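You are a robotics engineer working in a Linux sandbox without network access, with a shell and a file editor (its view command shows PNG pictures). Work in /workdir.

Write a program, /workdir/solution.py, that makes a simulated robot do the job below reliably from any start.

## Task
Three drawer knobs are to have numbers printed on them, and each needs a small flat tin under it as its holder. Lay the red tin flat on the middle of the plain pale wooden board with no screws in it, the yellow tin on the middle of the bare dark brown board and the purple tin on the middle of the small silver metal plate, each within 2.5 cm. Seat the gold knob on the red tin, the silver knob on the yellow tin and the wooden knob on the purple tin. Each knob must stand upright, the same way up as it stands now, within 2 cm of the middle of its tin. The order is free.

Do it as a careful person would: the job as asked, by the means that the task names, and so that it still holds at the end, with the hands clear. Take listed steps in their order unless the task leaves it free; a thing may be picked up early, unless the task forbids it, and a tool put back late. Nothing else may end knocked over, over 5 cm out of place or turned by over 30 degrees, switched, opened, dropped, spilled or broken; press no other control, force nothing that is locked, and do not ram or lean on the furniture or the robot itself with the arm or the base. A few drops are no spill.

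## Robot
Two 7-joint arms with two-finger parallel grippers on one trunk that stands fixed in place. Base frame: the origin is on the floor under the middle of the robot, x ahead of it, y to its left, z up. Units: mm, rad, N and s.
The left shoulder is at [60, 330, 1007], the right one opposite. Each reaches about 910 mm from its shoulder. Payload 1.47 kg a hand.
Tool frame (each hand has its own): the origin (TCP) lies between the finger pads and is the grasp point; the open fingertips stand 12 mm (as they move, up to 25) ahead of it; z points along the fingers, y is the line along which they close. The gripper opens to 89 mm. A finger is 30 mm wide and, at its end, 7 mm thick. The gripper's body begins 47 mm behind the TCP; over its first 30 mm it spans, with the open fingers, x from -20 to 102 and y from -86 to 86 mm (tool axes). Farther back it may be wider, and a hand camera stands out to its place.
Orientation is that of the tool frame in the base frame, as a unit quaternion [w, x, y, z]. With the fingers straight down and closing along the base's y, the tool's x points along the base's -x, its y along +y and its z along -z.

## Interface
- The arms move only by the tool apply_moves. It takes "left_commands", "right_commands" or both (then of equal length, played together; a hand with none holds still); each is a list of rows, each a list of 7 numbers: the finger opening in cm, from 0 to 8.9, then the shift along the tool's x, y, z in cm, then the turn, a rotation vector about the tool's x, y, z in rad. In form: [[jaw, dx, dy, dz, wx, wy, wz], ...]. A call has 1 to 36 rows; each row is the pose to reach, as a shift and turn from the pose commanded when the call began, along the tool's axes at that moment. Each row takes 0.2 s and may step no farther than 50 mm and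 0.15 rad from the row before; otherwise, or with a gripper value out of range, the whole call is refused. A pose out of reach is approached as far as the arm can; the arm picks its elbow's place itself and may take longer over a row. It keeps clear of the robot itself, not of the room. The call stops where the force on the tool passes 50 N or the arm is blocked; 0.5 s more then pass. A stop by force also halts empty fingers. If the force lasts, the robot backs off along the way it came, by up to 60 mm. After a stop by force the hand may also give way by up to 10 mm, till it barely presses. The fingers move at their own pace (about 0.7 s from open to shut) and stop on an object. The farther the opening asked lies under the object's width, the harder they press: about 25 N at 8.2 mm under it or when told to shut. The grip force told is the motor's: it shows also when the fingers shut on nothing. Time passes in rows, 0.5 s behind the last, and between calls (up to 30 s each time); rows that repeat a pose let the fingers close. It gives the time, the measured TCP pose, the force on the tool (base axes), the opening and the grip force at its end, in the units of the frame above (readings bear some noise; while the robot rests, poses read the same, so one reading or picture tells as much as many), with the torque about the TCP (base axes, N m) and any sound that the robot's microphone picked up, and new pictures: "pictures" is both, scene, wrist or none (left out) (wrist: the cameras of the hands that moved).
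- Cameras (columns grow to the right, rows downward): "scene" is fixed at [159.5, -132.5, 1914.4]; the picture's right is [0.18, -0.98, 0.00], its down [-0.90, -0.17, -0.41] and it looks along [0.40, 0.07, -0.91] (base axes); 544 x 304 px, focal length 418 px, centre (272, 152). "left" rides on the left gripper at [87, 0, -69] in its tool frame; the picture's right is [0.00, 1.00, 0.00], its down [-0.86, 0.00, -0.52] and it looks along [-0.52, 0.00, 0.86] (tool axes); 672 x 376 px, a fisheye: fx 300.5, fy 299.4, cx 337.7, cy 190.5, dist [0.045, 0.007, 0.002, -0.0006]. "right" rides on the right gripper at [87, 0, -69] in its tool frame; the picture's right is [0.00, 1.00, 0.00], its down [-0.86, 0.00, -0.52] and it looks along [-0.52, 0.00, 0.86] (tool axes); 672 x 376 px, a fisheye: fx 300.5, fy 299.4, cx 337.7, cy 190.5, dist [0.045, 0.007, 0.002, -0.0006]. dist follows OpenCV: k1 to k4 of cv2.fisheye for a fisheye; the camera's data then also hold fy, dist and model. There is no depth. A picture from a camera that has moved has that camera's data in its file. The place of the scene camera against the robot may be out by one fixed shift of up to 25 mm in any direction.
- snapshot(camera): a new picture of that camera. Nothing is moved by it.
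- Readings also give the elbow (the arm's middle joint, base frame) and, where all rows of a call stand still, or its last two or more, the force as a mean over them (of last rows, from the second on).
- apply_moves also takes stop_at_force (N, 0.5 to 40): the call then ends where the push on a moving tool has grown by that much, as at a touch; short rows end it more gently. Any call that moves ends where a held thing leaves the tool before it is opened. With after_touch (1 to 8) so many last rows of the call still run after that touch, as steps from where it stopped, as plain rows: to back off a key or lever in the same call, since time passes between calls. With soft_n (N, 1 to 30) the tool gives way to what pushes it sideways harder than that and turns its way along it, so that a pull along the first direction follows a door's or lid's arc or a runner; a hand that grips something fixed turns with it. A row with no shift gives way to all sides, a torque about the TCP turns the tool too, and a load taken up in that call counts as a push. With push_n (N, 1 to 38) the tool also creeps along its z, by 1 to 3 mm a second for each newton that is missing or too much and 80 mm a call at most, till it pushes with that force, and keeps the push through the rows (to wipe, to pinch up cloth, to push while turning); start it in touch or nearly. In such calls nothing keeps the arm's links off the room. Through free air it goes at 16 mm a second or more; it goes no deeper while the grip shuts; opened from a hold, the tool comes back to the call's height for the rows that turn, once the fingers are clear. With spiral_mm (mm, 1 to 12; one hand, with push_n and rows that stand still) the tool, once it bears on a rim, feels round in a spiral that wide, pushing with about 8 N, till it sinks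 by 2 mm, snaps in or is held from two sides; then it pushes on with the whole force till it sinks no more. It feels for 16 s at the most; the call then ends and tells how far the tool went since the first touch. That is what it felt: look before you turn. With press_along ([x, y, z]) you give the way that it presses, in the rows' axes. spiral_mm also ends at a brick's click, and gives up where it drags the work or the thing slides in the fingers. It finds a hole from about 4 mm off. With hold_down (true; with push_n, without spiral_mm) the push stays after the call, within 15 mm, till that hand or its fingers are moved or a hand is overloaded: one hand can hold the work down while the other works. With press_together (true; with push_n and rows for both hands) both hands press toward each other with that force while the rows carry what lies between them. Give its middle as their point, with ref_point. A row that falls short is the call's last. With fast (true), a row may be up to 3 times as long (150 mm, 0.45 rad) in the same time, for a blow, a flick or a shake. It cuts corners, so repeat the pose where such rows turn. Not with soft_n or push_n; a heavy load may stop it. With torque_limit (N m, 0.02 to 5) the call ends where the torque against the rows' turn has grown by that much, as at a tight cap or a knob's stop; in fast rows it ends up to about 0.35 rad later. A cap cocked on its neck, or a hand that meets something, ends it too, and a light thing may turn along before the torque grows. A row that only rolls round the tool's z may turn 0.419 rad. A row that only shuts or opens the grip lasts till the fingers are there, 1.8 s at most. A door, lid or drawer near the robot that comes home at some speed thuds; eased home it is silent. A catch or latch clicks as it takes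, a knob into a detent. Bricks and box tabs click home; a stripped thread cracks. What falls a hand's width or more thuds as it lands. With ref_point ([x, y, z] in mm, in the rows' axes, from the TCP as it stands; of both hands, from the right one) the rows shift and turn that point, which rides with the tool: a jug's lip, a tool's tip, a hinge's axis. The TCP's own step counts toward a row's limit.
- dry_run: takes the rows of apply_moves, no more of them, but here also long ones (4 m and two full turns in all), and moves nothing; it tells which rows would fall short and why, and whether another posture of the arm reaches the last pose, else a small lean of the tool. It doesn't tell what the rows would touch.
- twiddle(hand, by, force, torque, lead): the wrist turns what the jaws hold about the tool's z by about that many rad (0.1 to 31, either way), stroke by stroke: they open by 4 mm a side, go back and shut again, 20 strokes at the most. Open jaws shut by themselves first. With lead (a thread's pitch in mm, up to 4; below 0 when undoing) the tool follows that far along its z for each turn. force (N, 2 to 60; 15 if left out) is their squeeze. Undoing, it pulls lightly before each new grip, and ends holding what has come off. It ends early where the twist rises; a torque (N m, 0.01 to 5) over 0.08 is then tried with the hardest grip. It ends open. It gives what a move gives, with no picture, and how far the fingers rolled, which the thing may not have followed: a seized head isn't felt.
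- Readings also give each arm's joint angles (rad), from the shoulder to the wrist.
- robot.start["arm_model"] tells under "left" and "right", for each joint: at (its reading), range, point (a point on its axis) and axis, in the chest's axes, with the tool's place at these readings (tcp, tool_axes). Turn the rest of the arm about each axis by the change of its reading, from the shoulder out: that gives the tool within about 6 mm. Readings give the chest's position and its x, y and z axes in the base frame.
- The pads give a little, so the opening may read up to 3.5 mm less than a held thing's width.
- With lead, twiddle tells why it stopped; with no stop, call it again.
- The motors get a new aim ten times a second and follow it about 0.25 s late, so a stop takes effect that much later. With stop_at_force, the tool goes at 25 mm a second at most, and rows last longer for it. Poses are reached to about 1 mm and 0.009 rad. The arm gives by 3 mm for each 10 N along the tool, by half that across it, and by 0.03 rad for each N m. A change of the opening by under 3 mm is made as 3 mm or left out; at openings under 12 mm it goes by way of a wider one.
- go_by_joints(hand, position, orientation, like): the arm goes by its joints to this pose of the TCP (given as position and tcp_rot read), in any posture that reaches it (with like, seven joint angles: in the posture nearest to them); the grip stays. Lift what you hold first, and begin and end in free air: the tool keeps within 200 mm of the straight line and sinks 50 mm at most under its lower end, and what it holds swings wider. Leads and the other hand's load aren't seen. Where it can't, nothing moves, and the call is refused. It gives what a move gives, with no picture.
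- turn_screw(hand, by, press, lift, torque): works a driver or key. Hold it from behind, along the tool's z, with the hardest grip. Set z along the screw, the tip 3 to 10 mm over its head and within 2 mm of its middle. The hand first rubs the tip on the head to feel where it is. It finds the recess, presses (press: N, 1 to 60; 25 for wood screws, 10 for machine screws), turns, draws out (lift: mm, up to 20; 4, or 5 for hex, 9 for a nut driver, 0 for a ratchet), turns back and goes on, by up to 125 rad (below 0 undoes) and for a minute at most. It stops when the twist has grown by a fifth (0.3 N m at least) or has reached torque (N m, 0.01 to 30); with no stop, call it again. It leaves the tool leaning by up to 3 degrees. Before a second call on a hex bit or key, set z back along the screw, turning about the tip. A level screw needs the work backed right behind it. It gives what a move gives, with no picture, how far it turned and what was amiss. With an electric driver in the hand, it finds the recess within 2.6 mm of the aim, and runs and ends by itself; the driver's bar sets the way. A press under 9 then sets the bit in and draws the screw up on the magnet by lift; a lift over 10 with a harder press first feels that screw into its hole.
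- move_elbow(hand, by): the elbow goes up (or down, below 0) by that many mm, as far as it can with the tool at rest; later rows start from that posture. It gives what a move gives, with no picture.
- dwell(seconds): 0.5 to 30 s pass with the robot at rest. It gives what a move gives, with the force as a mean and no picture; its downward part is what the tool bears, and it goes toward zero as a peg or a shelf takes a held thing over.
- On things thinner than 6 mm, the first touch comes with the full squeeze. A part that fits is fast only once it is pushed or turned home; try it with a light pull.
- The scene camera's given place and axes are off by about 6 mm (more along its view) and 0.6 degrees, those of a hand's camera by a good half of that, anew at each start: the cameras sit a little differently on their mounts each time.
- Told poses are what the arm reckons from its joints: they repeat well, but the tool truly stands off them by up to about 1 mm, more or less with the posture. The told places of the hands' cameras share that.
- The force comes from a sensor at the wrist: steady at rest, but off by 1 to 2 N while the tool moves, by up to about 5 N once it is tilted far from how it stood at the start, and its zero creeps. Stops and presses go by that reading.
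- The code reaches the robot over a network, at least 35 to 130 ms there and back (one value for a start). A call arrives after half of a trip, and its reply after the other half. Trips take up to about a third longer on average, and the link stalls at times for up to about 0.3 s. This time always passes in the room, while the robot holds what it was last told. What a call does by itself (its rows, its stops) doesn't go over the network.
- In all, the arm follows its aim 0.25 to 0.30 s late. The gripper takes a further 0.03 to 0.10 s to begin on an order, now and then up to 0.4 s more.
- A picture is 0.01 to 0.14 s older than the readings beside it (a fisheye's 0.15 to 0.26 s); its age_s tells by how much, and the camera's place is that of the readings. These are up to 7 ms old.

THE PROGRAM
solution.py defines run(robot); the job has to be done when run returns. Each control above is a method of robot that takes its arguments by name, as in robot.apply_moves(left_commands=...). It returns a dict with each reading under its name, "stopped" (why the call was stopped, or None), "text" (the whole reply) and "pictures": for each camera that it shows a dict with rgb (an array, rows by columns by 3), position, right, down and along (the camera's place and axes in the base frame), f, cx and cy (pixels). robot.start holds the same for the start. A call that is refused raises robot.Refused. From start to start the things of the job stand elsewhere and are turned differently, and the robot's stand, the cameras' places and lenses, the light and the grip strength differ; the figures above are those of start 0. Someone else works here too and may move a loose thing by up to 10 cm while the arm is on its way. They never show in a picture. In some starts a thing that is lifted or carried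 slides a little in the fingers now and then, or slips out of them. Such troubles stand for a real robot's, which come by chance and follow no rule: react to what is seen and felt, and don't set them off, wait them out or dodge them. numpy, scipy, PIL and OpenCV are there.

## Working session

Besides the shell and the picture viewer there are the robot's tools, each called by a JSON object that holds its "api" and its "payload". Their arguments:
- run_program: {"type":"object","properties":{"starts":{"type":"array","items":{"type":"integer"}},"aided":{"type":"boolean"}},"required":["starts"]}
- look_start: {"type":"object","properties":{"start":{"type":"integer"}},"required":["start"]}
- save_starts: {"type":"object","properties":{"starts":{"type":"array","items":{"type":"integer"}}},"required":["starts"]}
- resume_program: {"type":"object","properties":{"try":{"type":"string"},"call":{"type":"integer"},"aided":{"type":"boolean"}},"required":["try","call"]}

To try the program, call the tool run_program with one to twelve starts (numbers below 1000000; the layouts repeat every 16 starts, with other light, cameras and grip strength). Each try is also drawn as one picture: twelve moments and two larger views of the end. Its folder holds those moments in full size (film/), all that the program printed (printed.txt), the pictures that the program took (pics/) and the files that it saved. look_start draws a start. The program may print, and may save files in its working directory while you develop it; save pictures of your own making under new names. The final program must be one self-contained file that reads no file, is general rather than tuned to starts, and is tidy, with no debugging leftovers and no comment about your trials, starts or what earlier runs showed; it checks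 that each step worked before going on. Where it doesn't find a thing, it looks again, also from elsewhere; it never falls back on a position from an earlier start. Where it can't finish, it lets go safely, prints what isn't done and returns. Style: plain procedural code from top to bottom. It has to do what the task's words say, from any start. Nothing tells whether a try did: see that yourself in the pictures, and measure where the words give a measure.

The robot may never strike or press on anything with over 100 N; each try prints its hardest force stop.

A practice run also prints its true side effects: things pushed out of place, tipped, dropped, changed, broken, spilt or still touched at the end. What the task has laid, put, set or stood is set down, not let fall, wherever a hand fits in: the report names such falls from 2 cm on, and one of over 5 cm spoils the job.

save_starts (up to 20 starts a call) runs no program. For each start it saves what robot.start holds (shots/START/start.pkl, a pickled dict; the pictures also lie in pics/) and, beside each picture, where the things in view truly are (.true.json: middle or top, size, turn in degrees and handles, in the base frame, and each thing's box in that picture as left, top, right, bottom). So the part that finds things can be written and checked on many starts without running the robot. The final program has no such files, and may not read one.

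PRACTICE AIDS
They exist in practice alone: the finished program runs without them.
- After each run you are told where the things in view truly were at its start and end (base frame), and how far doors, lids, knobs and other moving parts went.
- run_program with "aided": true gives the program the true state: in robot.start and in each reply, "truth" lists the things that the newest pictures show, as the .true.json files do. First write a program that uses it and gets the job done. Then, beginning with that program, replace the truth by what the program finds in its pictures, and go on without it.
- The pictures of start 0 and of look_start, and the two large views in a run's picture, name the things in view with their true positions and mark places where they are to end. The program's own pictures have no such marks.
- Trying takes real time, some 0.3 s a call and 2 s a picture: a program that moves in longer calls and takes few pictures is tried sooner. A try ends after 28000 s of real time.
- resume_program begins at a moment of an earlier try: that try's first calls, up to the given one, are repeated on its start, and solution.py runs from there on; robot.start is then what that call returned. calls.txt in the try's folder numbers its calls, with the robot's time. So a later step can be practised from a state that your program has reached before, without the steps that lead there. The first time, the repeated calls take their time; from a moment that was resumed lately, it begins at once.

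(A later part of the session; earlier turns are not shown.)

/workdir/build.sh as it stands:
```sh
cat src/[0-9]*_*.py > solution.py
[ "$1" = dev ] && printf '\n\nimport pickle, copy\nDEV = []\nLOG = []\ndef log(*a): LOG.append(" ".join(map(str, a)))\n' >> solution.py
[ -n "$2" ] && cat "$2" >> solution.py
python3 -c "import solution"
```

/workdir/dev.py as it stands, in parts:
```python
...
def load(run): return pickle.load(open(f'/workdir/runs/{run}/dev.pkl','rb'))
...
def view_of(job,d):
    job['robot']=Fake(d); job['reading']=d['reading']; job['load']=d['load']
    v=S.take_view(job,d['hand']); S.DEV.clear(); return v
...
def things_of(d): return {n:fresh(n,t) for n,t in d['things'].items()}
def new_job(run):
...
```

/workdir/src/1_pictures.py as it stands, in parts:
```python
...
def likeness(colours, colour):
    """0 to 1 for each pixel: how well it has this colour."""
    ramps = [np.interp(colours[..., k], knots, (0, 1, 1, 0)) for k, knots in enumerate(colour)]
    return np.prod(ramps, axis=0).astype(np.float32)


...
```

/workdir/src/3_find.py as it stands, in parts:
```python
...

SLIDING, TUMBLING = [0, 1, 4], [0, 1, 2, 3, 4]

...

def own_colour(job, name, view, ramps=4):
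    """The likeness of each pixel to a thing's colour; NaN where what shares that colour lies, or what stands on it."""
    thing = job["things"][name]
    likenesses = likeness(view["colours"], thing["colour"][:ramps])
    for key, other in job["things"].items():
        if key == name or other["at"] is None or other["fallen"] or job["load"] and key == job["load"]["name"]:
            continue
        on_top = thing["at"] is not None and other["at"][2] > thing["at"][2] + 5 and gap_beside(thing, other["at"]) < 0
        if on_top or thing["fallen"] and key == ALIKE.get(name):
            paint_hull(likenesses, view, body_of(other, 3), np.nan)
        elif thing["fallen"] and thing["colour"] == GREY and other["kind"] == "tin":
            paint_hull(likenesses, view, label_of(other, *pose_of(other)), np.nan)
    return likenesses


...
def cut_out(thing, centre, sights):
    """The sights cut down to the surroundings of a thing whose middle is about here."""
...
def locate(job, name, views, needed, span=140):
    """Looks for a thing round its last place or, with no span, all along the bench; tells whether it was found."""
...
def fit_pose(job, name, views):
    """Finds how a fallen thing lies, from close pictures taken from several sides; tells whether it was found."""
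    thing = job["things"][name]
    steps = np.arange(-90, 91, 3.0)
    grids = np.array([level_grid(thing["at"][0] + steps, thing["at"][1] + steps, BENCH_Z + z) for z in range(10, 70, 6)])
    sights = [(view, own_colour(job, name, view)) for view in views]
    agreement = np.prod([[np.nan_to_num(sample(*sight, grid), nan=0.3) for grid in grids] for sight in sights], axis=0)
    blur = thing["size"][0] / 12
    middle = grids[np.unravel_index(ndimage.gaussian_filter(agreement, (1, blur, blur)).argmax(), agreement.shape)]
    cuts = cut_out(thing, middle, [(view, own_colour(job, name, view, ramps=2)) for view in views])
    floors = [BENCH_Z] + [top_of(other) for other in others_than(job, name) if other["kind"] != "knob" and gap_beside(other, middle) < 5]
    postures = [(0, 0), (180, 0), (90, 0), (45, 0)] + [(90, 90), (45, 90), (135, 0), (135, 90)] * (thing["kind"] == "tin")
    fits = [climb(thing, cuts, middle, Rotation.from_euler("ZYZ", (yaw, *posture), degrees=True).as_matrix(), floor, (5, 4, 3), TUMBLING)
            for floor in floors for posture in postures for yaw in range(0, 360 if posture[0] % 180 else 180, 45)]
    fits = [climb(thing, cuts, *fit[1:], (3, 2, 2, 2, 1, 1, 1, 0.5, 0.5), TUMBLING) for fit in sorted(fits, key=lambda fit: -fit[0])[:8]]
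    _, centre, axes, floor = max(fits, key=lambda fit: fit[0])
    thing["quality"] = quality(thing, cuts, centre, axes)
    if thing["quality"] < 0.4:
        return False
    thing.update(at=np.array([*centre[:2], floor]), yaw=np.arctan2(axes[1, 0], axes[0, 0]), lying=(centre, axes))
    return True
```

```bash
cd /workdir && for r in runs/012_*; do echo "== $r"; grep -v "^   set\|^plan" $r/log.txt | cut -c1-200; echo; done
```

```text
== runs/012_start64
survey: unseen [] q [0.87, 0.94, 0.93, 0.62, 0.84, 0.77, 0.88, 0.83, 0.7]
VICTIMS ['purple tin', 'wooden knob', 'wooden knob']
DROPPED purple tin [611. 278. 892.] 12 [100.  60.]
   FAILED purple tin ('drop', 'purple tin') None [0.0, 82.0]
   UNTANGLE [-2.531, 0.915, 2.749, 2.053, -0.398, 1.649, 0.225]
survey: unseen [] q [0.85, 0.94, 0.69, 0.9, 0.87, 0.77, 0.93, 0.88, 0.77]
   true [621.0, 294.0, 899.0] tilt 0
   pose purple tin [620. 294. 899.] tilt 0 q 0.83
DROPPED wooden knob [598. 253. 906.] 14 [ 82. -40.]
   FAILED wooden knob ('drop', 'wooden knob') None [0.0, 41.2]
survey: unseen [] q [0.84, 0.97, 0.94, 0.83, 0.78, 0.84, 0.87, 0.73, 0.77]
   true [574.0, 105.0, 893.0] tilt 70
   no pose 0.14780044700797762
   FAILED wooden knob ('around', 'wooden knob') None [88.8, 88.8]
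survey: unseen [] q [0.85, 0.97, 0.95, 0.86, 0.82, 0.84, 0.89, 0.73, 0.28]
   true [574.0, 105.0, 893.0] tilt 70
   no pose 0.010997451157846339
   FAILED wooden knob ('around', 'wooden knob') None [88.8, 88.8]
survey: unseen [] q [0.84, 0.95, 0.93, 0.84, 0.84, 0.84, 0.87, 0.72, 0.22]
   UNTANGLE [2.347, 0.796, -2.929, 2.054, 0.326, 1.62, -0.562]
   true [574.0, 105.0, 893.0] tilt 70
   no pose 0.022505979933741815
   FAILED wooden knob ('around', 'wooden knob') None [88.8, 88.8]
survey: unseen [] q [0.83, 0.96, 0.94, 0.81, 0.79, 0.85, 0.85, 0.73, 0.2]
   UNTANGLE [-2.37, 0.346, 2.267, 2.318, -0.51, 0.574, 0.372]
   true [574.0, 105.0, 893.0] tilt 70
   no pose 0.2588716405957641
   FAILED wooden knob ('around', 'wooden knob') None [88.8, 88.8]
survey: unseen [] q [0.86, 0.96, 0.92, 0.86, 0.83, 0.83, 0.89, 0.71, 0.17]
   true [574.0, 105.0, 893.0] tilt 70
   no pose 0.016441421280698254
   FAILED wooden knob ('around', 'wooden knob') None [88.8, 88.8]
survey: unseen [] q [0.83, 0.95, 0.92, 0.83, 0.84, 0.84, 0.86, 0.72, 0.2]
   UNTANGLE [-2.529, -0.354, 2.452, 1.876, 1.258, 0.707, -1.562]
   true [574.0, 105.0, 893.0] tilt 70
   no pose 0.01733453022706899
   FAILED wooden knob ('around', 'wooden knob') None [88.8, 88.8]
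survey: unseen [] q [0.82, 0.97, 0.95, 0.85, 0.81, 0.83, 0.87, 0.7, 0.21]
   UNTANGLE [-1.934, 1.133, 2.677, 1.99, -0.719, 1.936, 0.586]
   true [574.0, 105.0, 893.0] tilt 70
   no pose 0.022410975620089313
   FAILED wooden knob ('around', 'wooden knob') None [88.8, 88.8]
survey: unseen [] q [0.85, 0.96, 0.93, 0.87, 0.82, 0.85, 0.91, 0.72, 0.16]
   true [574.0, 105.0, 893.0] tilt 70
   no pose 0.017789487713830265
   FAILED wooden knob ('around', 'wooden knob') None [88.8, 88.8]
survey: unseen [] q [0.84, 0.94, 0.92, 0.85, 0.84, 0.84, 0.86, 0.74, 0.23]
   true [574.0, 105.0, 893.0] tilt 70
   no pose 0.021219289717081535
   FAILED wooden knob ('around', 'wooden knob') None [88.8, 88.8]
survey: unseen ['wooden knob'] q [0.82, 0.97, 0.92, 0.83, 0.79, 0.83, 0.86, 0.71, 0.0]
done: ['wooden knob']

== runs/012_start65
survey: unseen [] q [0.84, 0.95, 0.95, 0.76, 0.76, 0.75, 0.93, 0.84, 0.7]
VICTIMS ['red tin', 'gold knob', 'silver knob']
DROPPED red tin [638.  32. 910.] 50 [48. 60.]
   FAILED red tin ('drop', 'red tin') None [0.0, 88.8]
survey: unseen [] q [0.7, 0.99, 0.99, 0.76, 0.78, 0.82, 0.97, 0.9, 0.76]
   true [656.0, 58.0, 917.0] tilt 0
   pose red tin [656.  58. 918.] tilt 3 q 0.87
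DROPPED gold knob [634.  11. 924.] 21 [-104.  -40.]
   FAILED gold knob ('drop', 'gold knob') None [66.0, 0.0]
survey: unseen [] q [0.75, 0.97, 0.92, 0.85, 0.9, 0.79, 0.97, 0.79, 0.67]
   true [615.0, 11.0, 925.0] tilt 108
   pose gold knob [615.  10. 924.] tilt 107 q 0.61
   turn right 136 11 [-113.  -25.  -96.   55.] [ 540. -120.  880.]
   UNTANGLE [-1.667, 1.258, 2.714, 1.972, -0.846, 2.11, 0.757]
   true [541.0, -114.0, 894.0] tilt 0
   pose gold knob [ 540. -114.  895.] tilt 1 q 0.94
DROPPED silver knob [ 627. -299.  919.] 22 [-72. -40.]
   FAILED silver knob ('drop', 'silver knob') None [88.8, 0.0]
survey: unseen [] q [0.86, 0.93, 0.93, 0.85, 0.92, 0.82, 0.88, 0.79, 0.74]
   true [622.0, -236.0, 920.0] tilt 108
   pose silver knob [ 622. -235.  920.] tilt 110 q 0.64
   turn right 110 17 [  81.  -35. -100.   55.] [ 540. -160.  880.]
   FAILED silver knob ('turn', 'silver knob') None [88.8, 33.1]
survey: unseen [] q [0.88, 0.93, 0.95, 0.86, 0.92, 0.85, 0.88, 0.64, 0.76]
   true [621.0, -237.0, 920.0] tilt 108
   pose silver knob [ 621. -238.  921.] tilt 118 q 0.64
   turn right 246 91 [  80.  -25. -100.   55.] [ 540. -160.  880.]
   FAILED silver knob ('turn', 'silver knob') None [88.8, 33.1]
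survey: unseen [] q [0.85, 0.92, 0.92, 0.81, 0.91, 0.78, 0.87, 0.64, 0.65]
   true [621.0, -236.0, 920.0] tilt 108
   pose silver knob [ 620. -237.  920.] tilt 112 q 0.62
   turn right 118 18 [  80.  -35. -100.   55.] [ 540. -160.  880.]
   FAILED silver knob ('turn', 'silver knob') None [88.8, 33.1]
survey: unseen [] q [0.87, 0.93, 0.93, 0.86, 0.92, 0.81, 0.88, 0.62, 0.73]
   true [620.0, -244.0, 922.0] tilt 90
   pose silver knob [ 618. -245.  921.] tilt 91 q 0.61
   turn right 223 124 [  80.  -15. -100.   55.] [ 540. -160.  880.]
   FAILED silver knob ('turn', 'silver knob') None [88.8, 33.1]
survey: unseen [] q [0.88, 0.93, 0.94, 0.86, 0.92, 0.86, 0.88, 0.61, 0.79]
   true [619.0, -245.0, 922.0] tilt 90
   pose silver knob [ 619. -246.  921.] tilt 90 q 0.62
   turn right 251 193 [  80.  -25. -100.   55.] [ 540. -160.  880.]
   true [541.0, -158.0, 894.0] tilt 0
   pose silver knob [ 540. -158.  895.] tilt 3 q 0.88
survey: unseen [] q [0.85, 0.97, 0.92, 0.8, 0.81, 0.76, 0.87, 0.72, 0.6]
done: []

== runs/012_start66
survey: unseen [] q [0.77, 0.95, 0.96, 0.72, 0.76, 0.71, 0.9, 0.85, 0.65]
VICTIMS ['red tin', 'gold knob', 'gold knob']
DROPPED red tin [496.  75. 880.] 11 [-120.   60.]
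   FAILED red tin ('drop', 'red tin') None [0.0, 88.7]
survey: unseen [] q [0.83, 0.99, 1.0, 0.72, 0.85, 0.74, 0.97, 0.89, 0.71]
   true [493.0, 73.0, 911.0] tilt 90
   pose red tin [493.  74. 911.] tilt 89 q 0.74
   turn left 157 69 [ 55. -25.  94.  55.] [515. 360. 880.]
   FAILED red tin ('turn', 'red tin') stopped in row 12 (left hand): the held thing left the tool; the commanded pose is now the measured one [0.0, 88.7]
survey: unseen [] q [0.81, 0.98, 1.0, 0.74, 0.76, 0.75, 0.98, 0.88, 0.73]
   UNTANGLE [-1.787, -0.387, 2.637, 1.716, 0.328, 0.578, -0.204]
   true [503.0, 206.0, 887.0] tilt 0
   pose red tin [504. 206. 889.] tilt 3 q 0.81
DROPPED gold knob [525. -52. 924.] 10 [106. -40.]
   FAILED gold knob ('drop', 'gold knob') None [66.0, 0.0]
survey: unseen [] q [0.74, 0.97, 0.93, 0.86, 0.91, 0.8, 0.98, 0.88, 0.65]
   true [548.0, -124.0, 894.0] tilt 0
   no pose 0.0011892541082310047
   FAILED gold knob ('around', 'gold knob') None [88.7, 88.7]
survey: unseen [] q [0.8, 0.98, 0.93, 0.88, 0.92, 0.8, 0.95, 0.88, 0.7]
   true [473.0, -193.0, 894.0] tilt 0
   pose gold knob [ 472. -192.  895.] tilt 2 q 0.91
   FAILED wooden knob ('pick', 'wooden knob') None [46.5, 40.0]
survey: unseen [] q [0.78, 0.98, 0.94, 0.8, 0.8, 0.76, 0.87, 0.75, 0.73]
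survey: unseen [] q [0.78, 0.98, 0.94, 0.84, 0.85, 0.73, 0.84, 0.68, 0.71]
done: []

== runs/012_start67
survey: unseen [] q [0.85, 0.95, 0.95, 0.63, 0.85, 0.78, 0.92, 0.85, 0.59]
VICTIMS ['yellow tin', 'wooden knob', 'wooden knob']
DROPPED yellow tin [ 577. -295.  905.] 24 [79. 60.]
   FAILED yellow tin ('drop', 'yellow tin') None [88.9, 0.0]
survey: unseen [] q [0.86, 0.81, 0.98, 0.9, 0.85, 0.82, 0.96, 0.89, 0.67]
   true [584.0, -267.0, 912.0] tilt 0
   pose yellow tin [ 583. -268.  914.] tilt 4 q 0.93
DROPPED wooden knob [550. 165. 906.] 6 [-94. -40.]
   FAILED wooden knob ('drop', 'wooden knob') None [0.0, 41.0]
   UNTANGLE [-2.47, 0.929, 2.737, 2.046, -0.431, 1.672, 0.262]
survey: unseen [] q [0.83, 0.97, 0.93, 0.87, 0.85, 0.79, 0.87, 0.72, 0.67]
   true [622.0, 517.0, 13.0] tilt 69
   no pose -0.2076980968550785
   FAILED wooden knob ('around', 'wooden knob') None [88.9, 88.9]
survey: unseen [] q [0.84, 0.98, 0.93, 0.86, 0.87, 0.83, 0.89, 0.71, 0.18]
   true [622.0, 517.0, 13.0] tilt 69
   no pose 0.00828103445989603
   FAILED wooden knob ('around', 'wooden knob') None [88.9, 88.9]
survey: unseen [] q [0.87, 0.97, 0.93, 0.86, 0.89, 0.83, 0.88, 0.72, 0.18]
   true [622.0, 517.0, 13.0] tilt 69
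   no pose 0.03842434573787956
   FAILED wooden knob ('around', 'wooden knob') None [88.9, 88.9]
survey: unseen [] q [0.85, 0.98, 0.93, 0.86, 0.81, 0.79, 0.87, 0.73, 0.24]
   UNTANGLE [-1.737, -0.902, 2.217, 1.365, 0.284, 0.511, 0.606]
   true [622.0, 517.0, 13.0] tilt 69
   no pose 0.0069195488528677185
   FAILED wooden knob ('around', 'wooden knob') None [88.9, 88.9]
survey: unseen [] q [0.85, 0.97, 0.94, 0.87, 0.87, 0.84, 0.89, 0.72, 0.21]
   true [622.0, 517.0, 13.0] tilt 69
   no pose 0.026354687619048467
   FAILED wooden knob ('around', 'wooden knob') None [88.9, 88.9]
survey: unseen [] q [0.87, 0.97, 0.93, 0.85, 0.91, 0.83, 0.88, 0.72, 0.19]
   true [622.0, 517.0, 13.0] tilt 69
   no pose 0.02302813731820874
   FAILED wooden knob ('around', 'wooden knob') None [88.9, 88.9]
survey: unseen [] q [0.85, 0.97, 0.92, 0.84, 0.81, 0.79, 0.87, 0.71, 0.17]
   true [622.0, 517.0, 13.0] tilt 69
   no pose 0.1381493456010296
   FAILED wooden knob ('around', 'wooden knob') None [88.9, 88.9]
survey: unseen [] q [0.83, 0.98, 0.93, 0.86, 0.89, 0.84, 0.89, 0.72, 0.21]
   true [622.0, 517.0, 13.0] tilt 69
   no pose 0.051982662573577865
   FAILED wooden knob ('around', 'wooden knob') None [88.9, 88.9]
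survey: unseen [] q [0.87, 0.98, 0.92, 0.85, 0.89, 0.83, 0.88, 0.72, 0.2]
   true [622.0, 517.0, 13.0] tilt 69
   no pose 0.14893218554334697
   FAILED wooden knob ('around', 'wooden knob') None [88.9, 88.9]
survey: unseen [] q [0.85, 0.97, 0.93, 0.85, 0.83, 0.78, 0.87, 0.71, 0.22]
done: ['wooden knob']
```

```bash
cd /workdir && tail -12 runs/012_start66/log.txt; echo; python3 - <<'EOF'
from dev import *
np.set_printoptions(precision=0,suppress=True,linewidth=200)
for run in ('012_start64','012_start66'):
    D=load(run); print(run)
    n='wooden knob'
    last=None
    for i,d in enumerate(D):
        t=[t for t in d['truth'] if t['name']=='knob']
        s=(d['tag'],None if d['things'][n]['at'] is None else d['things'][n]['at'].round().tolist(),t[0]['centre'] if t else None, t[0]['tilt'] if t else None)
        if s[:2]!=last or (t and s[2]!=lastc): print(i,d['hand'],s)
        last=s[:2]; lastc=s[2] if t else lastc if i else None
        if i>75 and run=='012_start64': break
EOF
```

```text
plan gold knob right 2 [18. 15.] 49
   set [32. 15.] [-0.4 -0.2 -0.2] [0.3, 0.5, 0.4]
plan silver knob right 4 [-22.  30.] 49
   set [-40.  30.] [-0.3 -0.2  3.2] [0.3, 1.0, -0.8]
   set [-40.  30.] [-0.3 -0.1  3. ] [0.3, 1.0, -0.8]
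plan wooden knob left 90 [-142.  -15.] 46.5
   FAILED wooden knob ('pick', 'wooden knob') None [46.5, 40.0]
survey: unseen [] q [0.78, 0.98, 0.94, 0.8, 0.8, 0.76, 0.87, 0.75, 0.73]
plan wooden knob left 4 [-52.  30.] 57.5
   set [13. 30.] [ 0.4 -0.2 -0.2] [1.0, 0.2, 0.5]
survey: unseen [] q [0.78, 0.98, 0.94, 0.84, 0.85, 0.73, 0.84, 0.68, 0.71]
done: []
012_start64
0 left (('survey', None), None, [543.0, 168.0, 893.0], 0)
7 right (('pick', 'red tin'), [541.0, 166.0, 880.0], [543.0, 168.0, 893.0], 0)
8 right (('place', 'pale board'), [541.0, 166.0, 880.0], [543.0, 168.0, 893.0], 0)
9 right (('check', 'red tin'), [541.0, 166.0, 880.0], [543.0, 168.0, 893.0], 0)
10 right (('pick', 'yellow tin'), [541.0, 166.0, 880.0], [543.0, 168.0, 893.0], 0)
11 right (('place', 'dark board'), [541.0, 166.0, 880.0], [543.0, 168.0, 893.0], 0)
12 right (('check', 'yellow tin'), [541.0, 166.0, 880.0], [543.0, 168.0, 893.0], 0)
13 left (('drop', 'purple tin'), [541.0, 166.0, 880.0], [543.0, 168.0, 893.0], 0)
14 left (('survey', None), [541.0, 166.0, 880.0], [543.0, 168.0, 893.0], 0)
21 right (('around', 'purple tin'), [542.0, 168.0, 880.0], [543.0, 168.0, 893.0], 0)
24 left (('pick', 'purple tin'), [542.0, 168.0, 880.0], [543.0, 168.0, 893.0], 0)
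25 left (('place', 'metal plate'), [542.0, 168.0, 880.0], [543.0, 168.0, 893.0], 0)
26 left (('check', 'purple tin'), [542.0, 168.0, 880.0], [543.0, 168.0, 893.0], 0)
27 left (('pick', 'gold knob'), [542.0, 168.0, 880.0], [543.0, 168.0, 893.0], 0)
28 left (('place', 'red tin'), [542.0, 168.0, 880.0], [543.0, 168.0, 893.0], 0)
29 left (('check', 'gold knob'), [542.0, 168.0, 880.0], [543.0, 168.0, 893.0], 0)
30 right (('pick', 'silver knob'), [542.0, 168.0, 880.0], [543.0, 168.0, 893.0], 0)
31 right (('place', 'yellow tin'), [542.0, 168.0, 880.0], [543.0, 168.0, 893.0], 0)
32 right (('check', 'silver knob'), [542.0, 168.0, 880.0], [543.0, 168.0, 893.0], 0)
33 left (('drop', 'wooden knob'), [542.0, 168.0, 880.0], [543.0, 168.0, 893.0], 0)
34 left (('survey', None), [601.0, 269.0, 880.0], [574.0, 105.0, 893.0], 70)
41 right (('around', 'wooden knob'), [601.0, 269.0, 880.0], [574.0, 105.0, 893.0], 70)
44 left (('survey', None), None, [574.0, 105.0, 893.0], 70)
51 right (('around', 'wooden knob'), [764.0, 228.0, 880.0], [574.0, 105.0, 893.0], 70)
54 left (('survey', None), None, [574.0, 105.0, 893.0], 70)
61 left (('around', 'wooden knob'), [763.0, 223.0, 880.0], [574.0, 105.0, 893.0], 70)
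64 left (('survey', None), None, [574.0, 105.0, 893.0], 70)
71 right (('around', 'wooden knob'), [616.0, -412.0, 905.0], [574.0, 105.0, 893.0], 70)
74 right (('survey', None), None, [574.0, 105.0, 893.0], 70)
012_start66
0 left (('survey', None), None, [643.0, 102.0, 893.0], 0)
7 left (('drop', 'red tin'), [640.0, 101.0, 880.0], [643.0, 102.0, 893.0], 0)
8 left (('survey', None), [640.0, 101.0, 880.0], [643.0, 102.0, 893.0], 0)
15 right (('around', 'red tin'), [642.0, 102.0, 880.0], [643.0, 102.0, 893.0], 0)
18 left (('turn', 'red tin'), [642.0, 102.0, 880.0], [643.0, 102.0, 893.0], 0)
19 left (('survey', None), [642.0, 102.0, 880.0], [643.0, 102.0, 893.0], 0)
26 right (('around', 'red tin'), [640.0, 101.0, 880.0], [643.0, 102.0, 893.0], 0)
29 right (('pick', 'red tin'), [640.0, 101.0, 880.0], [643.0, 102.0, 893.0], 0)
30 right (('place', 'pale board'), [640.0, 101.0, 880.0], [643.0, 102.0, 893.0], 0)
31 right (('check', 'red tin'), [640.0, 101.0, 880.0], [643.0, 102.0, 893.0], 0)
32 right (('pick', 'yellow tin'), [640.0, 101.0, 880.0], [643.0, 102.0, 893.0], 0)
33 right (('place', 'dark board'), [640.0, 101.0, 880.0], [643.0, 102.0, 893.0], 0)
34 right (('check', 'yellow tin'), [640.0, 101.0, 880.0], [643.0, 102.0, 893.0], 0)
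35 left (('pick', 'purple tin'), [640.0, 101.0, 880.0], [643.0, 102.0, 893.0], 0)
36 left (('place', 'metal plate'), [640.0, 101.0, 880.0], [643.0, 102.0, 893.0], 0)
37 left (('check', 'purple tin'), [640.0, 101.0, 880.0], [643.0, 102.0, 893.0], 0)
38 right (('drop', 'gold knob'), [640.0, 101.0, 880.0], [643.0, 102.0, 893.0], 0)
39 right (('survey', None), [640.0, 101.0, 880.0], [643.0, 102.0, 893.0], 0)
46 left (('around', 'gold knob'), [640.0, 101.0, 880.0], [643.0, 102.0, 893.0], 0)
49 left (('survey', None), [640.0, 101.0, 880.0], [643.0, 102.0, 893.0], 0)
56 right (('around', 'gold knob'), [641.0, 101.0, 880.0], [643.0, 102.0, 893.0], 0)
59 right (('pick', 'gold knob'), [641.0, 101.0, 880.0], [643.0, 102.0, 893.0], 0)
60 right (('place', 'red tin'), [641.0, 101.0, 880.0], [643.0, 102.0, 893.0], 0)
61 right (('check', 'gold knob'), [641.0, 101.0, 880.0], [643.0, 102.0, 893.0], 0)
62 right (('pick', 'silver knob'), [641.0, 101.0, 880.0], [643.0, 102.0, 893.0], 0)
63 right (('place', 'yellow tin'), [641.0, 101.0, 880.0], [643.0, 102.0, 893.0], 0)
64 right (('check', 'silver knob'), [641.0, 101.0, 880.0], [643.0, 102.0, 893.0], 0)
65 left (('pick', 'wooden knob'), [641.0, 101.0, 880.0], [643.0, 102.0, 893.0], 0)
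66 left (('survey', None), [641.0, 101.0, 880.0], [643.0, 102.0, 893.0], 0)
73 left (('pick', 'wooden knob'), [640.0, 101.0, 880.0], [643.0, 102.0, 893.0], 0)
74 left (('place', 'purple tin'), [641.0, 102.0, 880.0], [546.0, 157.0, 939.0], 1)
75 left (('check', 'wooden knob'), [600.0, 169.0, 906.0], [602.0, 169.0, 919.0], 0)
76 left (('survey', None), [602.0, 169.0, 906.0], [602.0, 169.0, 919.0], 0)
```

```bash
cd /workdir && python3 - <<'EOF'
from dev import *
np.set_printoptions(precision=0,suppress=True,linewidth=200)
D=load('012_start67')
last=None
for i,d in enumerate(D):
    t=[t for t in d['truth'] if t['name']=='knob']
    s=(t[0]['centre'] if t else None, t[0]['tilt'] if t else None)
    if s!=last: print(i,d['hand'],d['tag'],s)
    last=s
D=load('012_start66'); d=D[65]; print(d['reading']['left_position'],d['reading']['left_joint angles'],d['reading']['stopped'])
job=new_job('012_start66'); [view_of(job,x) for x in D[:7]]; job['things']=things_of(d); v=view_of(job,d)
print(S.locate(job,'wooden knob',[v],0.55),job['things']['wooden knob']['quality'])
a=d['view']['rgb']; l=np.nan_to_num(S.own_colour(job,'wooden knob',v),nan=0.5)
D=load('012_start64'); 
b=np.vstack([np.hstack([a,np.dstack([l*255]*3).astype(np.uint8)]),np.hstack([D[46]['view']['rgb'],D[47]['view']['rgb']])])
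cv2.imwrite('v/a1.png',b[:,:,::-1])
EOF
head -c 1500 runs/012_start65/calls.txt; grep -n "" runs/012_start65/calls.txt | sed -n '215,262p' | cut -c1-220
```

```text
0 left ('survey', None) ([480.0, 194.0, 893.0], 0)
34 left ('survey', None) ([622.0, 517.0, 13.0], 69)
[617.8, 82.4, 980.3] [0.105, 0.435, 0.503, 1.517, -0.49, 1.19, -1.733] None
False 0.45839778008251536
1 5.7 s apply_moves
2 8.9 s apply_moves
3 14.4 s apply_moves
4 17.5 s apply_moves
5 20.4 s apply_moves
6 20.6 s snapshot
7 22.6 s apply_moves
8 22.7 s snapshot
9 24.9 s apply_moves
10 25.0 s snapshot
11 27.1 s apply_moves
12 27.2 s snapshot
13 31.2 s apply_moves
14 34.6 s apply_moves
15 34.8 s snapshot
16 36.8 s apply_moves
17 36.9 s snapshot
18 39.0 s apply_moves
19 39.1 s snapshot
20 44.4 s apply_moves
21 49.0 s apply_moves
22 49.2 s snapshot
23 51.8 s apply_moves
24 54.3 s apply_moves
25 56.0 s apply_moves
26 57.5 s apply_moves
27 63.4 s apply_moves
28 64.5 s apply_moves
29 66.0 s apply_moves
30 67.9 s apply_moves
31 69.8 s apply_moves
32 71.7 s apply_moves
33 73.6 s apply_moves
34 78.4 s apply_moves
35 78.7 s snapshot
36 80.6 s apply_moves
37 80.8 s snapshot
38 82.8 s apply_moves
39 82.9 s snapshot
40 85.1 s apply_moves
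41 85.4 s snapshot
42 89.2 s apply_moves
43 92.8 s apply_moves
44 92.9 s snapshot
45 94.9 s apply_moves
46 95.0 s snapshot
47 97.1 s apply_moves
48 97.2 s snapshot
49 103.2 s apply_moves
50 103.3 s snapshot
51 108.9 s apply_moves
52 109.0 s snapshot
53 114.9 s apply_moves
54 120.2 s apply_moves
55 120.3 s snapshot
56 125.8 s apply_moves
57 125.9 s snapshot
58 127.7 s apply_moves
59 130.0 s apply_moves
60 131.7 s apply_moves
61 133.2 s apply_moves
62 136.6 s apply_moves
63 136.8 s snapshot
64 139.0 s apply_moves
65 142.5 s apply_moves
66 143.9 s apply_moves
67 145.4 s apply_moves
68 147.3 s apply_moves
69 148.8 s apply_moves
70 149.0 s snapshot
71 152.9 s a215:215 492.0 s apply_moves
216:216 495.9 s apply_moves
217:217 496.0 s snapshot
218:218 498.0 s apply_moves
219:219 498.1 s snapshot
220:220 500.3 s apply_moves
221:221 500.4 s snapshot
222:222 502.4 s apply_moves
223:223 502.5 s snapshot
224:224 509.7 s apply_moves
225:225 511.0 s apply_moves
226:226 511.1 s snapshot
227:227 516.2 s apply_moves
228:228 520.2 s apply_moves
229:229 520.3 s snapshot
230:230 526.0 s apply_moves
231:231 528.3 s apply_moves
232:232 528.5 s snapshot
233:233 533.1 s apply_moves
234:234 533.3 s snapshot
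235:235 535.3 s apply_moves
236:236 537.6 s apply_moves
237:237 539.3 s apply_moves
238:238 540.8 s apply_moves
239:239 547.3 s apply_moves
240:240 552.4 s apply_moves
241:241 558.8 s apply_moves
242:242 564.1 s apply_moves
243:243 567.9 s apply_moves
244:244 569.3 s apply_moves
245:245 571.2 s apply_moves
246:246 576.9 s apply_moves
247:247 578.3 s apply_moves
248:248 578.4 s snapshot
249:249 580.4 s apply_moves
250:250 580.6 s snapshot
251:251 582.6 s apply_moves
252:252 582.7 s snapshot
253:253 584.7 s apply_moves
254:254 584.9 s snapshot
255:255 588.8 s apply_moves
256:256 592.6 s apply_moves
257:257 592.7 s snapshot
258:258 594.7 s apply_moves
259:259 594.8 s snapshot
260:260 596.9 s apply_moves
261:261 597.1 s snapshot
262:262 604.7 s apply_moves
```

View /workdir/v/a1.png

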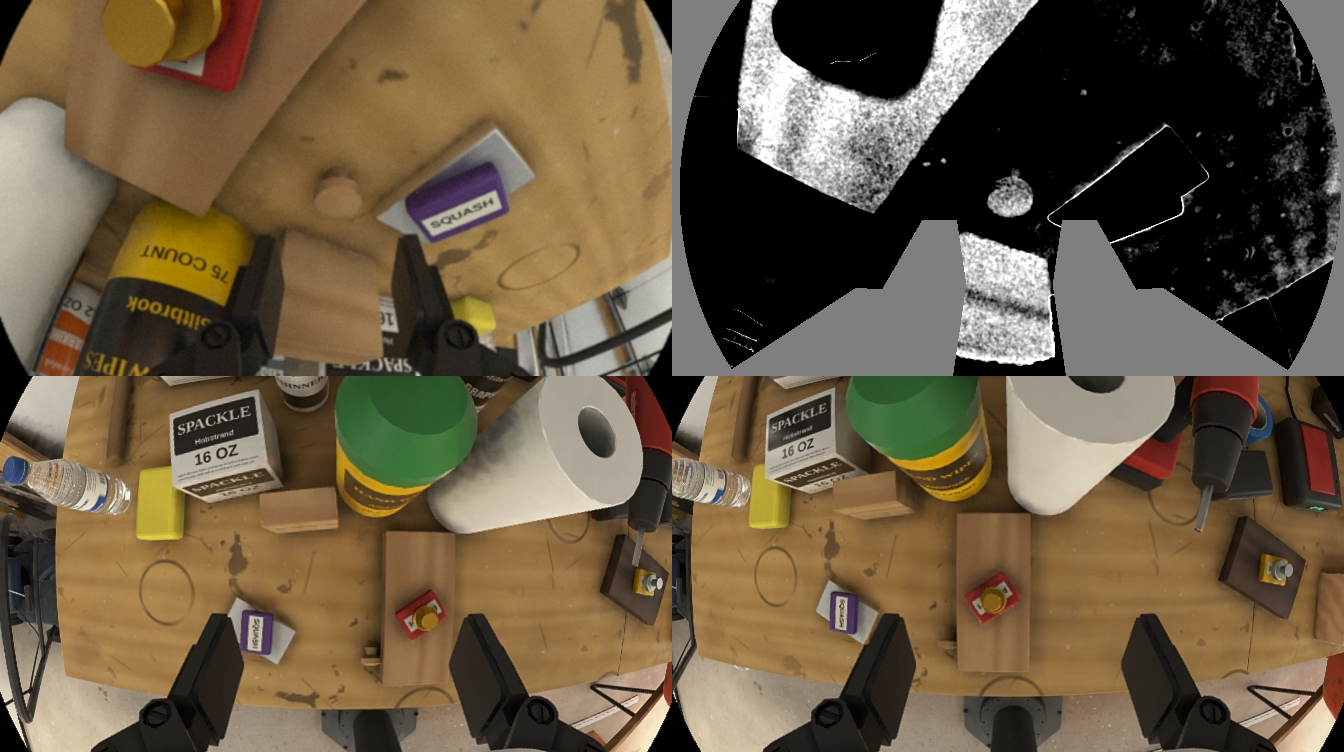

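```bash
cd /workdir && cat > test_lost.py <<'EOF'
from dev import *
np.set_printoptions(precision=0,suppress=True,linewidth=200)
for run in ('012_start64','012_start67'):
    D=load(run); job=new_job(run)
    idx=[i for i,d in enumerate(D) if d['tag'][0]=='survey']; groups=[idx[k:k+7] for k in range(0,len(idx),7)]
    V0=[view_of(job,D[i]) for i in groups[0]]
    for g in groups[3::3]:
        V=[view_of(job,D[i]) for i in g]; job['load']=None
        ims=[]
        for v in V:
            f=min(V0,key=lambda w:np.linalg.norm(w['position']-v['position']))
            d=abs(v['colours']-f['colours'])[...,:3]*[1,1,0.5]
            v['changed']=cv2.morphologyEx((d.max(2)>0.07).astype(np.uint8),cv2.MORPH_OPEN,np.ones((3,3)))
            ims.append(v['changed']*255)
        oc=S.own_colour
        for mode in ('4','2','none'):
            def own(job,name,view,ramps=4):
                l=oc(job,name,view,4 if mode=='4' else 2)
                if mode=='none': l=l*0+1
                return l*view['changed']
            S.own_colour=own
            job['things']=things_of(D[g[0]]); t=job['things']['wooden knob']; t.update(at=None,fallen=True)
            S.locate(job,'wooden knob',V,-1); print(run,g[0],mode,t['at'],round(t['quality'],2),[round(float(np.linalg.norm(min(V0,key=lambda w:np.linalg.norm(w['position']-v['position']))['position']-v['position'])),1) for v in V])
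            S.own_colour=oc
        if run=='012_start64' and g is groups[3]: cv2.imwrite('v/a2.png',np.vstack([np.hstack(ims[1:3]),np.hstack(ims[3:5])]))
EOF
sh build.sh dev && python3 test_lost.py
```

```text
012_start64 44 4 [ 520. -610.  880.] 0.32 [2.8, 1.6, 1.1, 0.7, 2.0, 1.9, 1.3]
012_start64 44 2 [576. 102. 880.] 0.53 [2.8, 1.6, 1.1, 0.7, 2.0, 1.9, 1.3]
012_start64 44 none [600. 286. 906.] 0.43 [2.8, 1.6, 1.1, 0.7, 2.0, 1.9, 1.3]
012_start64 74 4 [570. 100. 880.] 0.21 [1.8, 1.9, 2.5, 1.0, 2.1, 0.3, 2.7]
012_start64 74 2 [576. 104. 880.] 0.54 [1.8, 1.9, 2.5, 1.0, 2.1, 0.3, 2.7]
012_start64 74 none [583. 107. 880.] 0.4 [1.8, 1.9, 2.5, 1.0, 2.1, 0.3, 2.7]
012_start64 104 4 None 0.0 [0.8, 2.3, 1.3, 1.5, 1.1, 0.8, 3.0]
012_start64 104 2 [576. 102. 880.] 0.56 [0.8, 2.3, 1.3, 1.5, 1.1, 0.8, 3.0]
012_start64 104 none [581. 107. 880.] 0.44 [0.8, 2.3, 1.3, 1.5, 1.1, 0.8, 3.0]
012_start67 44 4 None 0.0 [1.0, 1.9, 1.7, 1.9, 2.4, 0.7, 0.9]
012_start67 44 2 [652. 259. 880.] 0.31 [1.0, 1.9, 1.7, 1.9, 2.4, 0.7, 0.9]
012_start67 44 none [593. 166. 892.] 0.4 [1.0, 1.9, 1.7, 1.9, 2.4, 0.7, 0.9]
012_start67 74 4 None 0.0 [0.8, 2.3, 2.5, 1.3, 1.2, 1.2, 0.8]
012_start67 74 2 [ 540. -226.  905.] 0.12 [0.8, 2.3, 2.5, 1.3, 1.2, 1.2, 0.8]
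012_start67 74 none [596. 169. 892.] 0.4 [0.8, 2.3, 2.5, 1.3, 1.2, 1.2, 0.8]
012_start67 104 4 None 0.0 [1.3, 2.3, 0.8, 2.4, 1.1, 0.7, 2.0]
012_start67 104 2 [ 636. -292.  905.] 0.13 [1.3, 2.3, 0.8, 2.4, 1.1, 0.7, 2.0]
012_start67 104 none [490. 197. 880.] 0.36 [1.3, 2.3, 0.8, 2.4, 1.1, 0.7, 2.0]
```

```bash
cd /workdir && cat test_pose.py test_find.py
```

```text
from dev import *
import time
np.set_printoptions(precision=1,suppress=True,linewidth=200)
rows=[]; show=[int(a) for a in sys.argv[1:] if len(a)<4]; k=-1
for run in [r for r in RUNS if any(r.startswith(a) for a in sys.argv[1:] if '_' in a)]:
    D=load(run); job=new_job(run); [view_of(job,d) for d in D[:7]]
    A=[d for d in D if d['tag'][0]=='around']
    for i in range(0,len(A)-2,3):
        G=A[i:i+3]; n=G[0]['tag'][1]; V=[view_of(job,d) for d in G]; k+=1
        job['things']=things_of(G[0]); th=job['things'][n]; th['fallen']=True; job['load']=None
        t0=time.time(); S.fit_pose(job,n,V); (c,ax),q=S.pose_of(th),th['quality']; dt=time.time()-t0
        T=[t for d in G for t in d['truth'] or [] if t['name']==LABEL(n)]; t=min(T,key=lambda t:np.linalg.norm(t['centre']-c)) if T else dict(centre=c*0,tilt=-1)
        print(k,run,n,'err',c-t['centre'],'tilt %.0f true %s q %.2f  %.1fs'%(np.degrees(np.arccos(ax[2,2])),t['tilt'],q,dt))
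        if k in show:
            r=[]
            for v in V:
                m=(S.silhouette(th,c,ax,v,v['rgb'].shape[:2])==2).astype(np.uint8); u,w=S.project(v,c).astype(int).clip(0,[671,375])
                for im in (v['rgb'].copy(),cv2.cvtColor((np.nan_to_num(S.own_colour(job,n,v,2),nan=.4)*255).astype(np.uint8),cv2.COLOR_GRAY2RGB)):
                    im=cv2.resize(cv2.copyMakeBorder(im,60,60,60,60,0)[w+15:w+105,u+15:u+105],None,fx=2,fy=2); mm=cv2.resize(cv2.copyMakeBorder(m,60,60,60,60,0)[w+15:w+105,u+15:u+105],None,fx=2,fy=2,interpolation=0)
                    cv2.drawContours(im,cv2.findContours(mm,cv2.RETR_LIST,1)[0],-1,(255,0,0),1); r.append(im)
            rows.append(np.hstack(r))
if rows: cv2.imwrite('v/t.png',np.vstack(rows)[:,:,::-1])
from dev import *
import copy,time,multiprocessing as mp
np.set_printoptions(precision=1,suppress=True,linewidth=200)
runs=[r for r in RUNS if any(r.startswith(a) for a in sys.argv[1:] or ('007','008','009'))]
def one(run):
    cv2.setNumThreads(1); R=[]
    def rec(kind,n,ok,th,t,i):
        if t is None: return
        e=th['at']-t['at'] if ok else np.full(3,99.); ey=0 if t['kind']=='knob' else np.degrees(S.wrap(th['yaw']-t['yaw'],np.pi))
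        R.append((kind,n,np.linalg.norm(e),abs(ey),th['quality'],run,i))
    D=load(run); job=new_job(run); V=[view_of(job,d) for d in D]; N=nsurvey(D); job['load']=None
    first=lambda ts:([x for x in ts if x]+[None])[0]
    for n in S.THINGS:
        ok=S.locate(job,n,V[:N],.35); rec('first',n,ok,job['things'][n],first([true_of(d,n,D[N]['things'][n]['at']) for d in D[:N]]),0)
    for i,d in enumerate(D):
        if d['tag'][0] not in ('pick','place','check'): continue
        job['things']=things_of(d); job['load']=d['load']; n=d['tag'][1]
        t=true_of(d,n); ok=S.locate(job,n,[V[i]],.55); rec(d['tag'][0],n,ok,job['things'][n],t,i)
    job['things']=things_of(D[-1]); job['load']=None
    for n in S.THINGS:
        t=first([true_of(d,n) for d in D[-N:]]); ok=S.locate(job,n,V[-N:],.35); rec('last',n,ok,job['things'][n],t,-1)
    return R
R=sum(mp.Pool().map(one,runs),[])
for r in sorted(R,key=lambda r:-max(r[2]/9,r[3]/5,.45/max(r[4],.01)))[:14]: print(r[5],r[6],r[0],r[1],'e%.0f y%.0f q%.2f'%r[2:5])
for kind in ('first','pick','place','check','last'):
    print(kind,'; '.join('%s e%.1f/%.1f y%.0f q%.2f'%(n[:6]+n[-4:],np.median(a[:,0]),a[:,0].max(),a[:,1].max(),a[:,2].min()) for n in S.THINGS for a in [np.array([r[2:5] for r in R if r[:2]==(kind,n)])] if len(a)))
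```

```bash
cd /workdir && cp -r src src_v2 && python3 - <<'EOF'
import re
def sub(path, a, b):
    s=open(path).read(); assert s.count(a)==1,(path,a,s.count(a)); open(path,'w').write(s.replace(a,b))
f='src/3_find.py'
sub(f,'''def own_colour(job, name, view, ramps=4):
    """The likeness of each pixel to a thing's colour; NaN where what shares that colour lies, or what stands on it."""
    thing = job["things"][name]
    likenesses = likeness(view["colours"], thing["colour"][:ramps])
''','''def own_colour(job, name, view):
    """The likeness of each pixel to a thing's colour; NaN where what shares that colour lies, or what stands on it."""
    thing = job["things"][name]
    likenesses = likeness(view["colours"], thing["colour"])
    if thing["fallen"]:
        in_any_light = likeness(view["colours"], thing["colour"][:2])
        likenesses = (MIX * likenesses + (1 - MIX) * in_any_light) * view.get("changed", 1)
''')
sub(f,'''    cuts = cut_out(thing, middle, [(view, own_colour(job, name, view, ramps=2)) for view in views])
''','''    cuts = cut_out(thing, middle, sights)
''')
sub(f,'SLIDING, TUMBLING =','MIX = 0.3\nSLIDING, TUMBLING =')
EOF
sh build.sh dev; sed -i 's/S.own_colour(job,n,v,2)/S.own_colour(job,n,v)/; s/^rows=\[\]; /S.MIX=float(os.environ.get("MIX",0.3)); rows=[]; /' test_pose.py
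(MIX=0 python3 test_pose.py 010_ 012_start65 012_start66 > v/m0.txt &  MIX=0.35 python3 test_pose.py 010_ 012_start65 012_start66 > v/m1.txt; wait); paste -d'|' <(cut -c1-90 v/m0.txt) <(sed 's/.*err/err/' v/m1.txt)
```

```text
0 010_start49 gold knob err [-0.4 -0.4  1.2] tilt 3 true 0 q 0.95  0.6s|err [-0.4 -0.4  1.2] tilt 3 true 0 q 0.95  0.5s
1 010_start49 gold knob err [-1.3 -0.1 -0.3] tilt 87 true 90 q 0.89  0.5s|err [-1.3 -0.1 -0.3] tilt 87 true 90 q 0.89  0.5s
2 010_start49 gold knob err [-1.3  0.4  1.2] tilt 176 true 180 q 0.95  0.6s|err [-1.3  0.4  1.2] tilt 176 true 180 q 0.95  0.6s
3 010_start49 silver knob err [-0.9 -0.7  0.9] tilt 2 true 0 q 0.86  0.5s|err [-0.9 -0.7  0.9] tilt 2 true 0 q 0.86  0.5s
4 010_start49 wooden knob err [0.9 2.9 2.1] tilt 39 true 0 q 0.68  0.4s|err [-1.6 -2.1  1.7] tilt 16 true 0 q 0.70  0.4s
5 010_start49 wooden knob err [-0.8 -0.7 -0.5] tilt 66 true 69 q 0.67  0.4s|err [-0.8 -0.7 -0.6] tilt 72 true 69 q 0.60  0.4s
6 010_start49 wooden knob err [-0.8 -1.2 -0.7] tilt 67 true 69 q 0.66  0.4s|err [-0.8 -1.2 -0.8] tilt 68 true 69 q 0.62  0.4s
7 010_start49 purple tin err [-0.1 -1.2  0.5] tilt 1 true 0 q 0.84  0.7s|err [-0.1 -1.2  0.5] tilt 1 true 0 q 0.84  0.7s
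8 010_start54 gold knob err [-1.2 -0.4  1.2] tilt 3 true 0 q 0.90  0.6s|err [-1.2 -0.4  1.2] tilt 3 true 0 q 0.90  0.6s
9 010_start54 gold knob err [-0.5 -1.5 -0.8] tilt 94 true 90 q 0.87  0.6s|err [-0.5 -1.5 -0.8] tilt 94 true 90 q 0.87  0.5s
10 010_start54 gold knob err [-1.  -2.  -0.7] tilt 93 true 90 q 0.87  0.6s|err [-1.  -2.  -0.7] tilt 93 true 90 q 0.87  0.6s
11 010_start54 silver knob err [-1.6 -2.   1.3] tilt 3 true 0 q 0.92  0.6s|err [-1.6 -2.   1.3] tilt 3 true 0 q 0.92  0.5s
12 010_start54 wooden knob err [-1.  -2.2  0.5] tilt 4 true 0 q 0.81  0.4s|err [-1.  -0.2  1.6] tilt 15 true 0 q 0.78  0.4s
13 010_start54 wooden knob err [ 0.5 -1.5 -0.4] tilt 73 true 69 q 0.65  0.4s|err [ 0.  -2.  -0.1] tilt 75 true 69 q 0.58  0.4s
14 010_start54 wooden knob err [2.  0.  1.4] tilt 166 true 180 q 0.79  0.4s|err [ 2.  -2.   1.3] tilt 168 true 180 q 0.72  0.4s
15 010_start54 purple tin err [ 1.  -0.5  0. ] tilt 0 true 0 q 0.85  0.6s|err [ 1.  -0.5  0. ] tilt 0 true 0 q 0.85  0.6s
16 010_start54 purple tin err [ 1.5 -1.  -0.5] tilt 91 true 90 q 0.79  0.7s|err [ 1.5 -1.  -0.5] tilt 91 true 90 q 0.79  0.7s
17 010_start54 purple tin err [1. 0. 0.] tilt 180 true 180 q 0.89  0.6s|err [1. 0. 0.] tilt 180 true 180 q 0.89  0.6s
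18 012_start65 red tin err [-0.1 -0.4  1.1] tilt 3 true 0 q 0.87  1.1s|err [-0.1 -0.4  1.1] tilt 3 true 0 q 0.87  1.1s
19 012_start65 gold knob err [ 0.1 -1.5 -0.4] tilt 106 true 108 q 0.61  0.9s|err [ 0.1 -1.5 -0.4] tilt 106 true 108 q 0.61  0.9s
20 012_start65 gold knob err [-0.5  0.   0.7] tilt 1 true 0 q 0.93  0.6s|err [-0.5  0.   0.7] tilt 1 true 0 q 0.93  0.5s
21 012_start65 silver knob err [-0.1  0.7 -0.2] tilt 110 true 108 q 0.64  0.9s|err [-0.1  0.7 -0.1] tilt 110 true 108 q 0.63  0.8s
22 012_start65 silver knob err [-0.9 -0.3  0.1] tilt 111 true 108 q 0.63  0.9s|err [-0.4 -0.8  0.4] tilt 113 true 108 q 0.63  0.8s
23 012_start65 silver knob err [-1.  -0.7  0.4] tilt 114 true 108 q 0.62  0.8s|err [-1.  -0.7  0.4] tilt 114 true 108 q 0.61  0.9s
24 012_start65 silver knob err [-1.3 -0.4 -0.6] tilt 90 true 90 q 0.60  0.9s|err [-2.3 -0.4 -0.9] tilt 91 true 90 q 0.59  0.9s
25 012_start65 silver knob err [-0.4 -1.  -0.5] tilt 90 true 90 q 0.62  0.8s|err [-0.9 -1.  -0.5] tilt 90 true 90 q 0.60  0.8s
26 012_start65 silver knob err [-1.  -0.5  0.8] tilt 1 true 0 q 0.88  0.6s|err [-1.  -0.5  0.8] tilt 1 true 0 q 0.88  0.6s
27 012_start66 red tin err [-0.8  0.9  0.1] tilt 89 true 90 q 0.74  0.7s|err [-0.8  0.9  0.1] tilt 89 true 90 q 0.74  0.7s
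28 012_start66 red tin err [ 0.5 -0.1  1.4] tilt 3 true 0 q 0.81  0.6s|err [ 0.5 -0.1  1.4] tilt 3 true 0 q 0.81  0.6s
29 012_start66 gold knob err [-33.3  87.8   0.5] tilt 0 true 0 q 0.01  0.9s|err [-33.3  87.8   0.5] tilt 0 true 0 q 0.01  0.9s
30 012_start66 gold knob err [-1.   0.   0.9] tilt 2 true 0 q 0.91  0.5s|err [-1.   0.   0.9] tilt 2 true 0 q 0.91  0.5s
```

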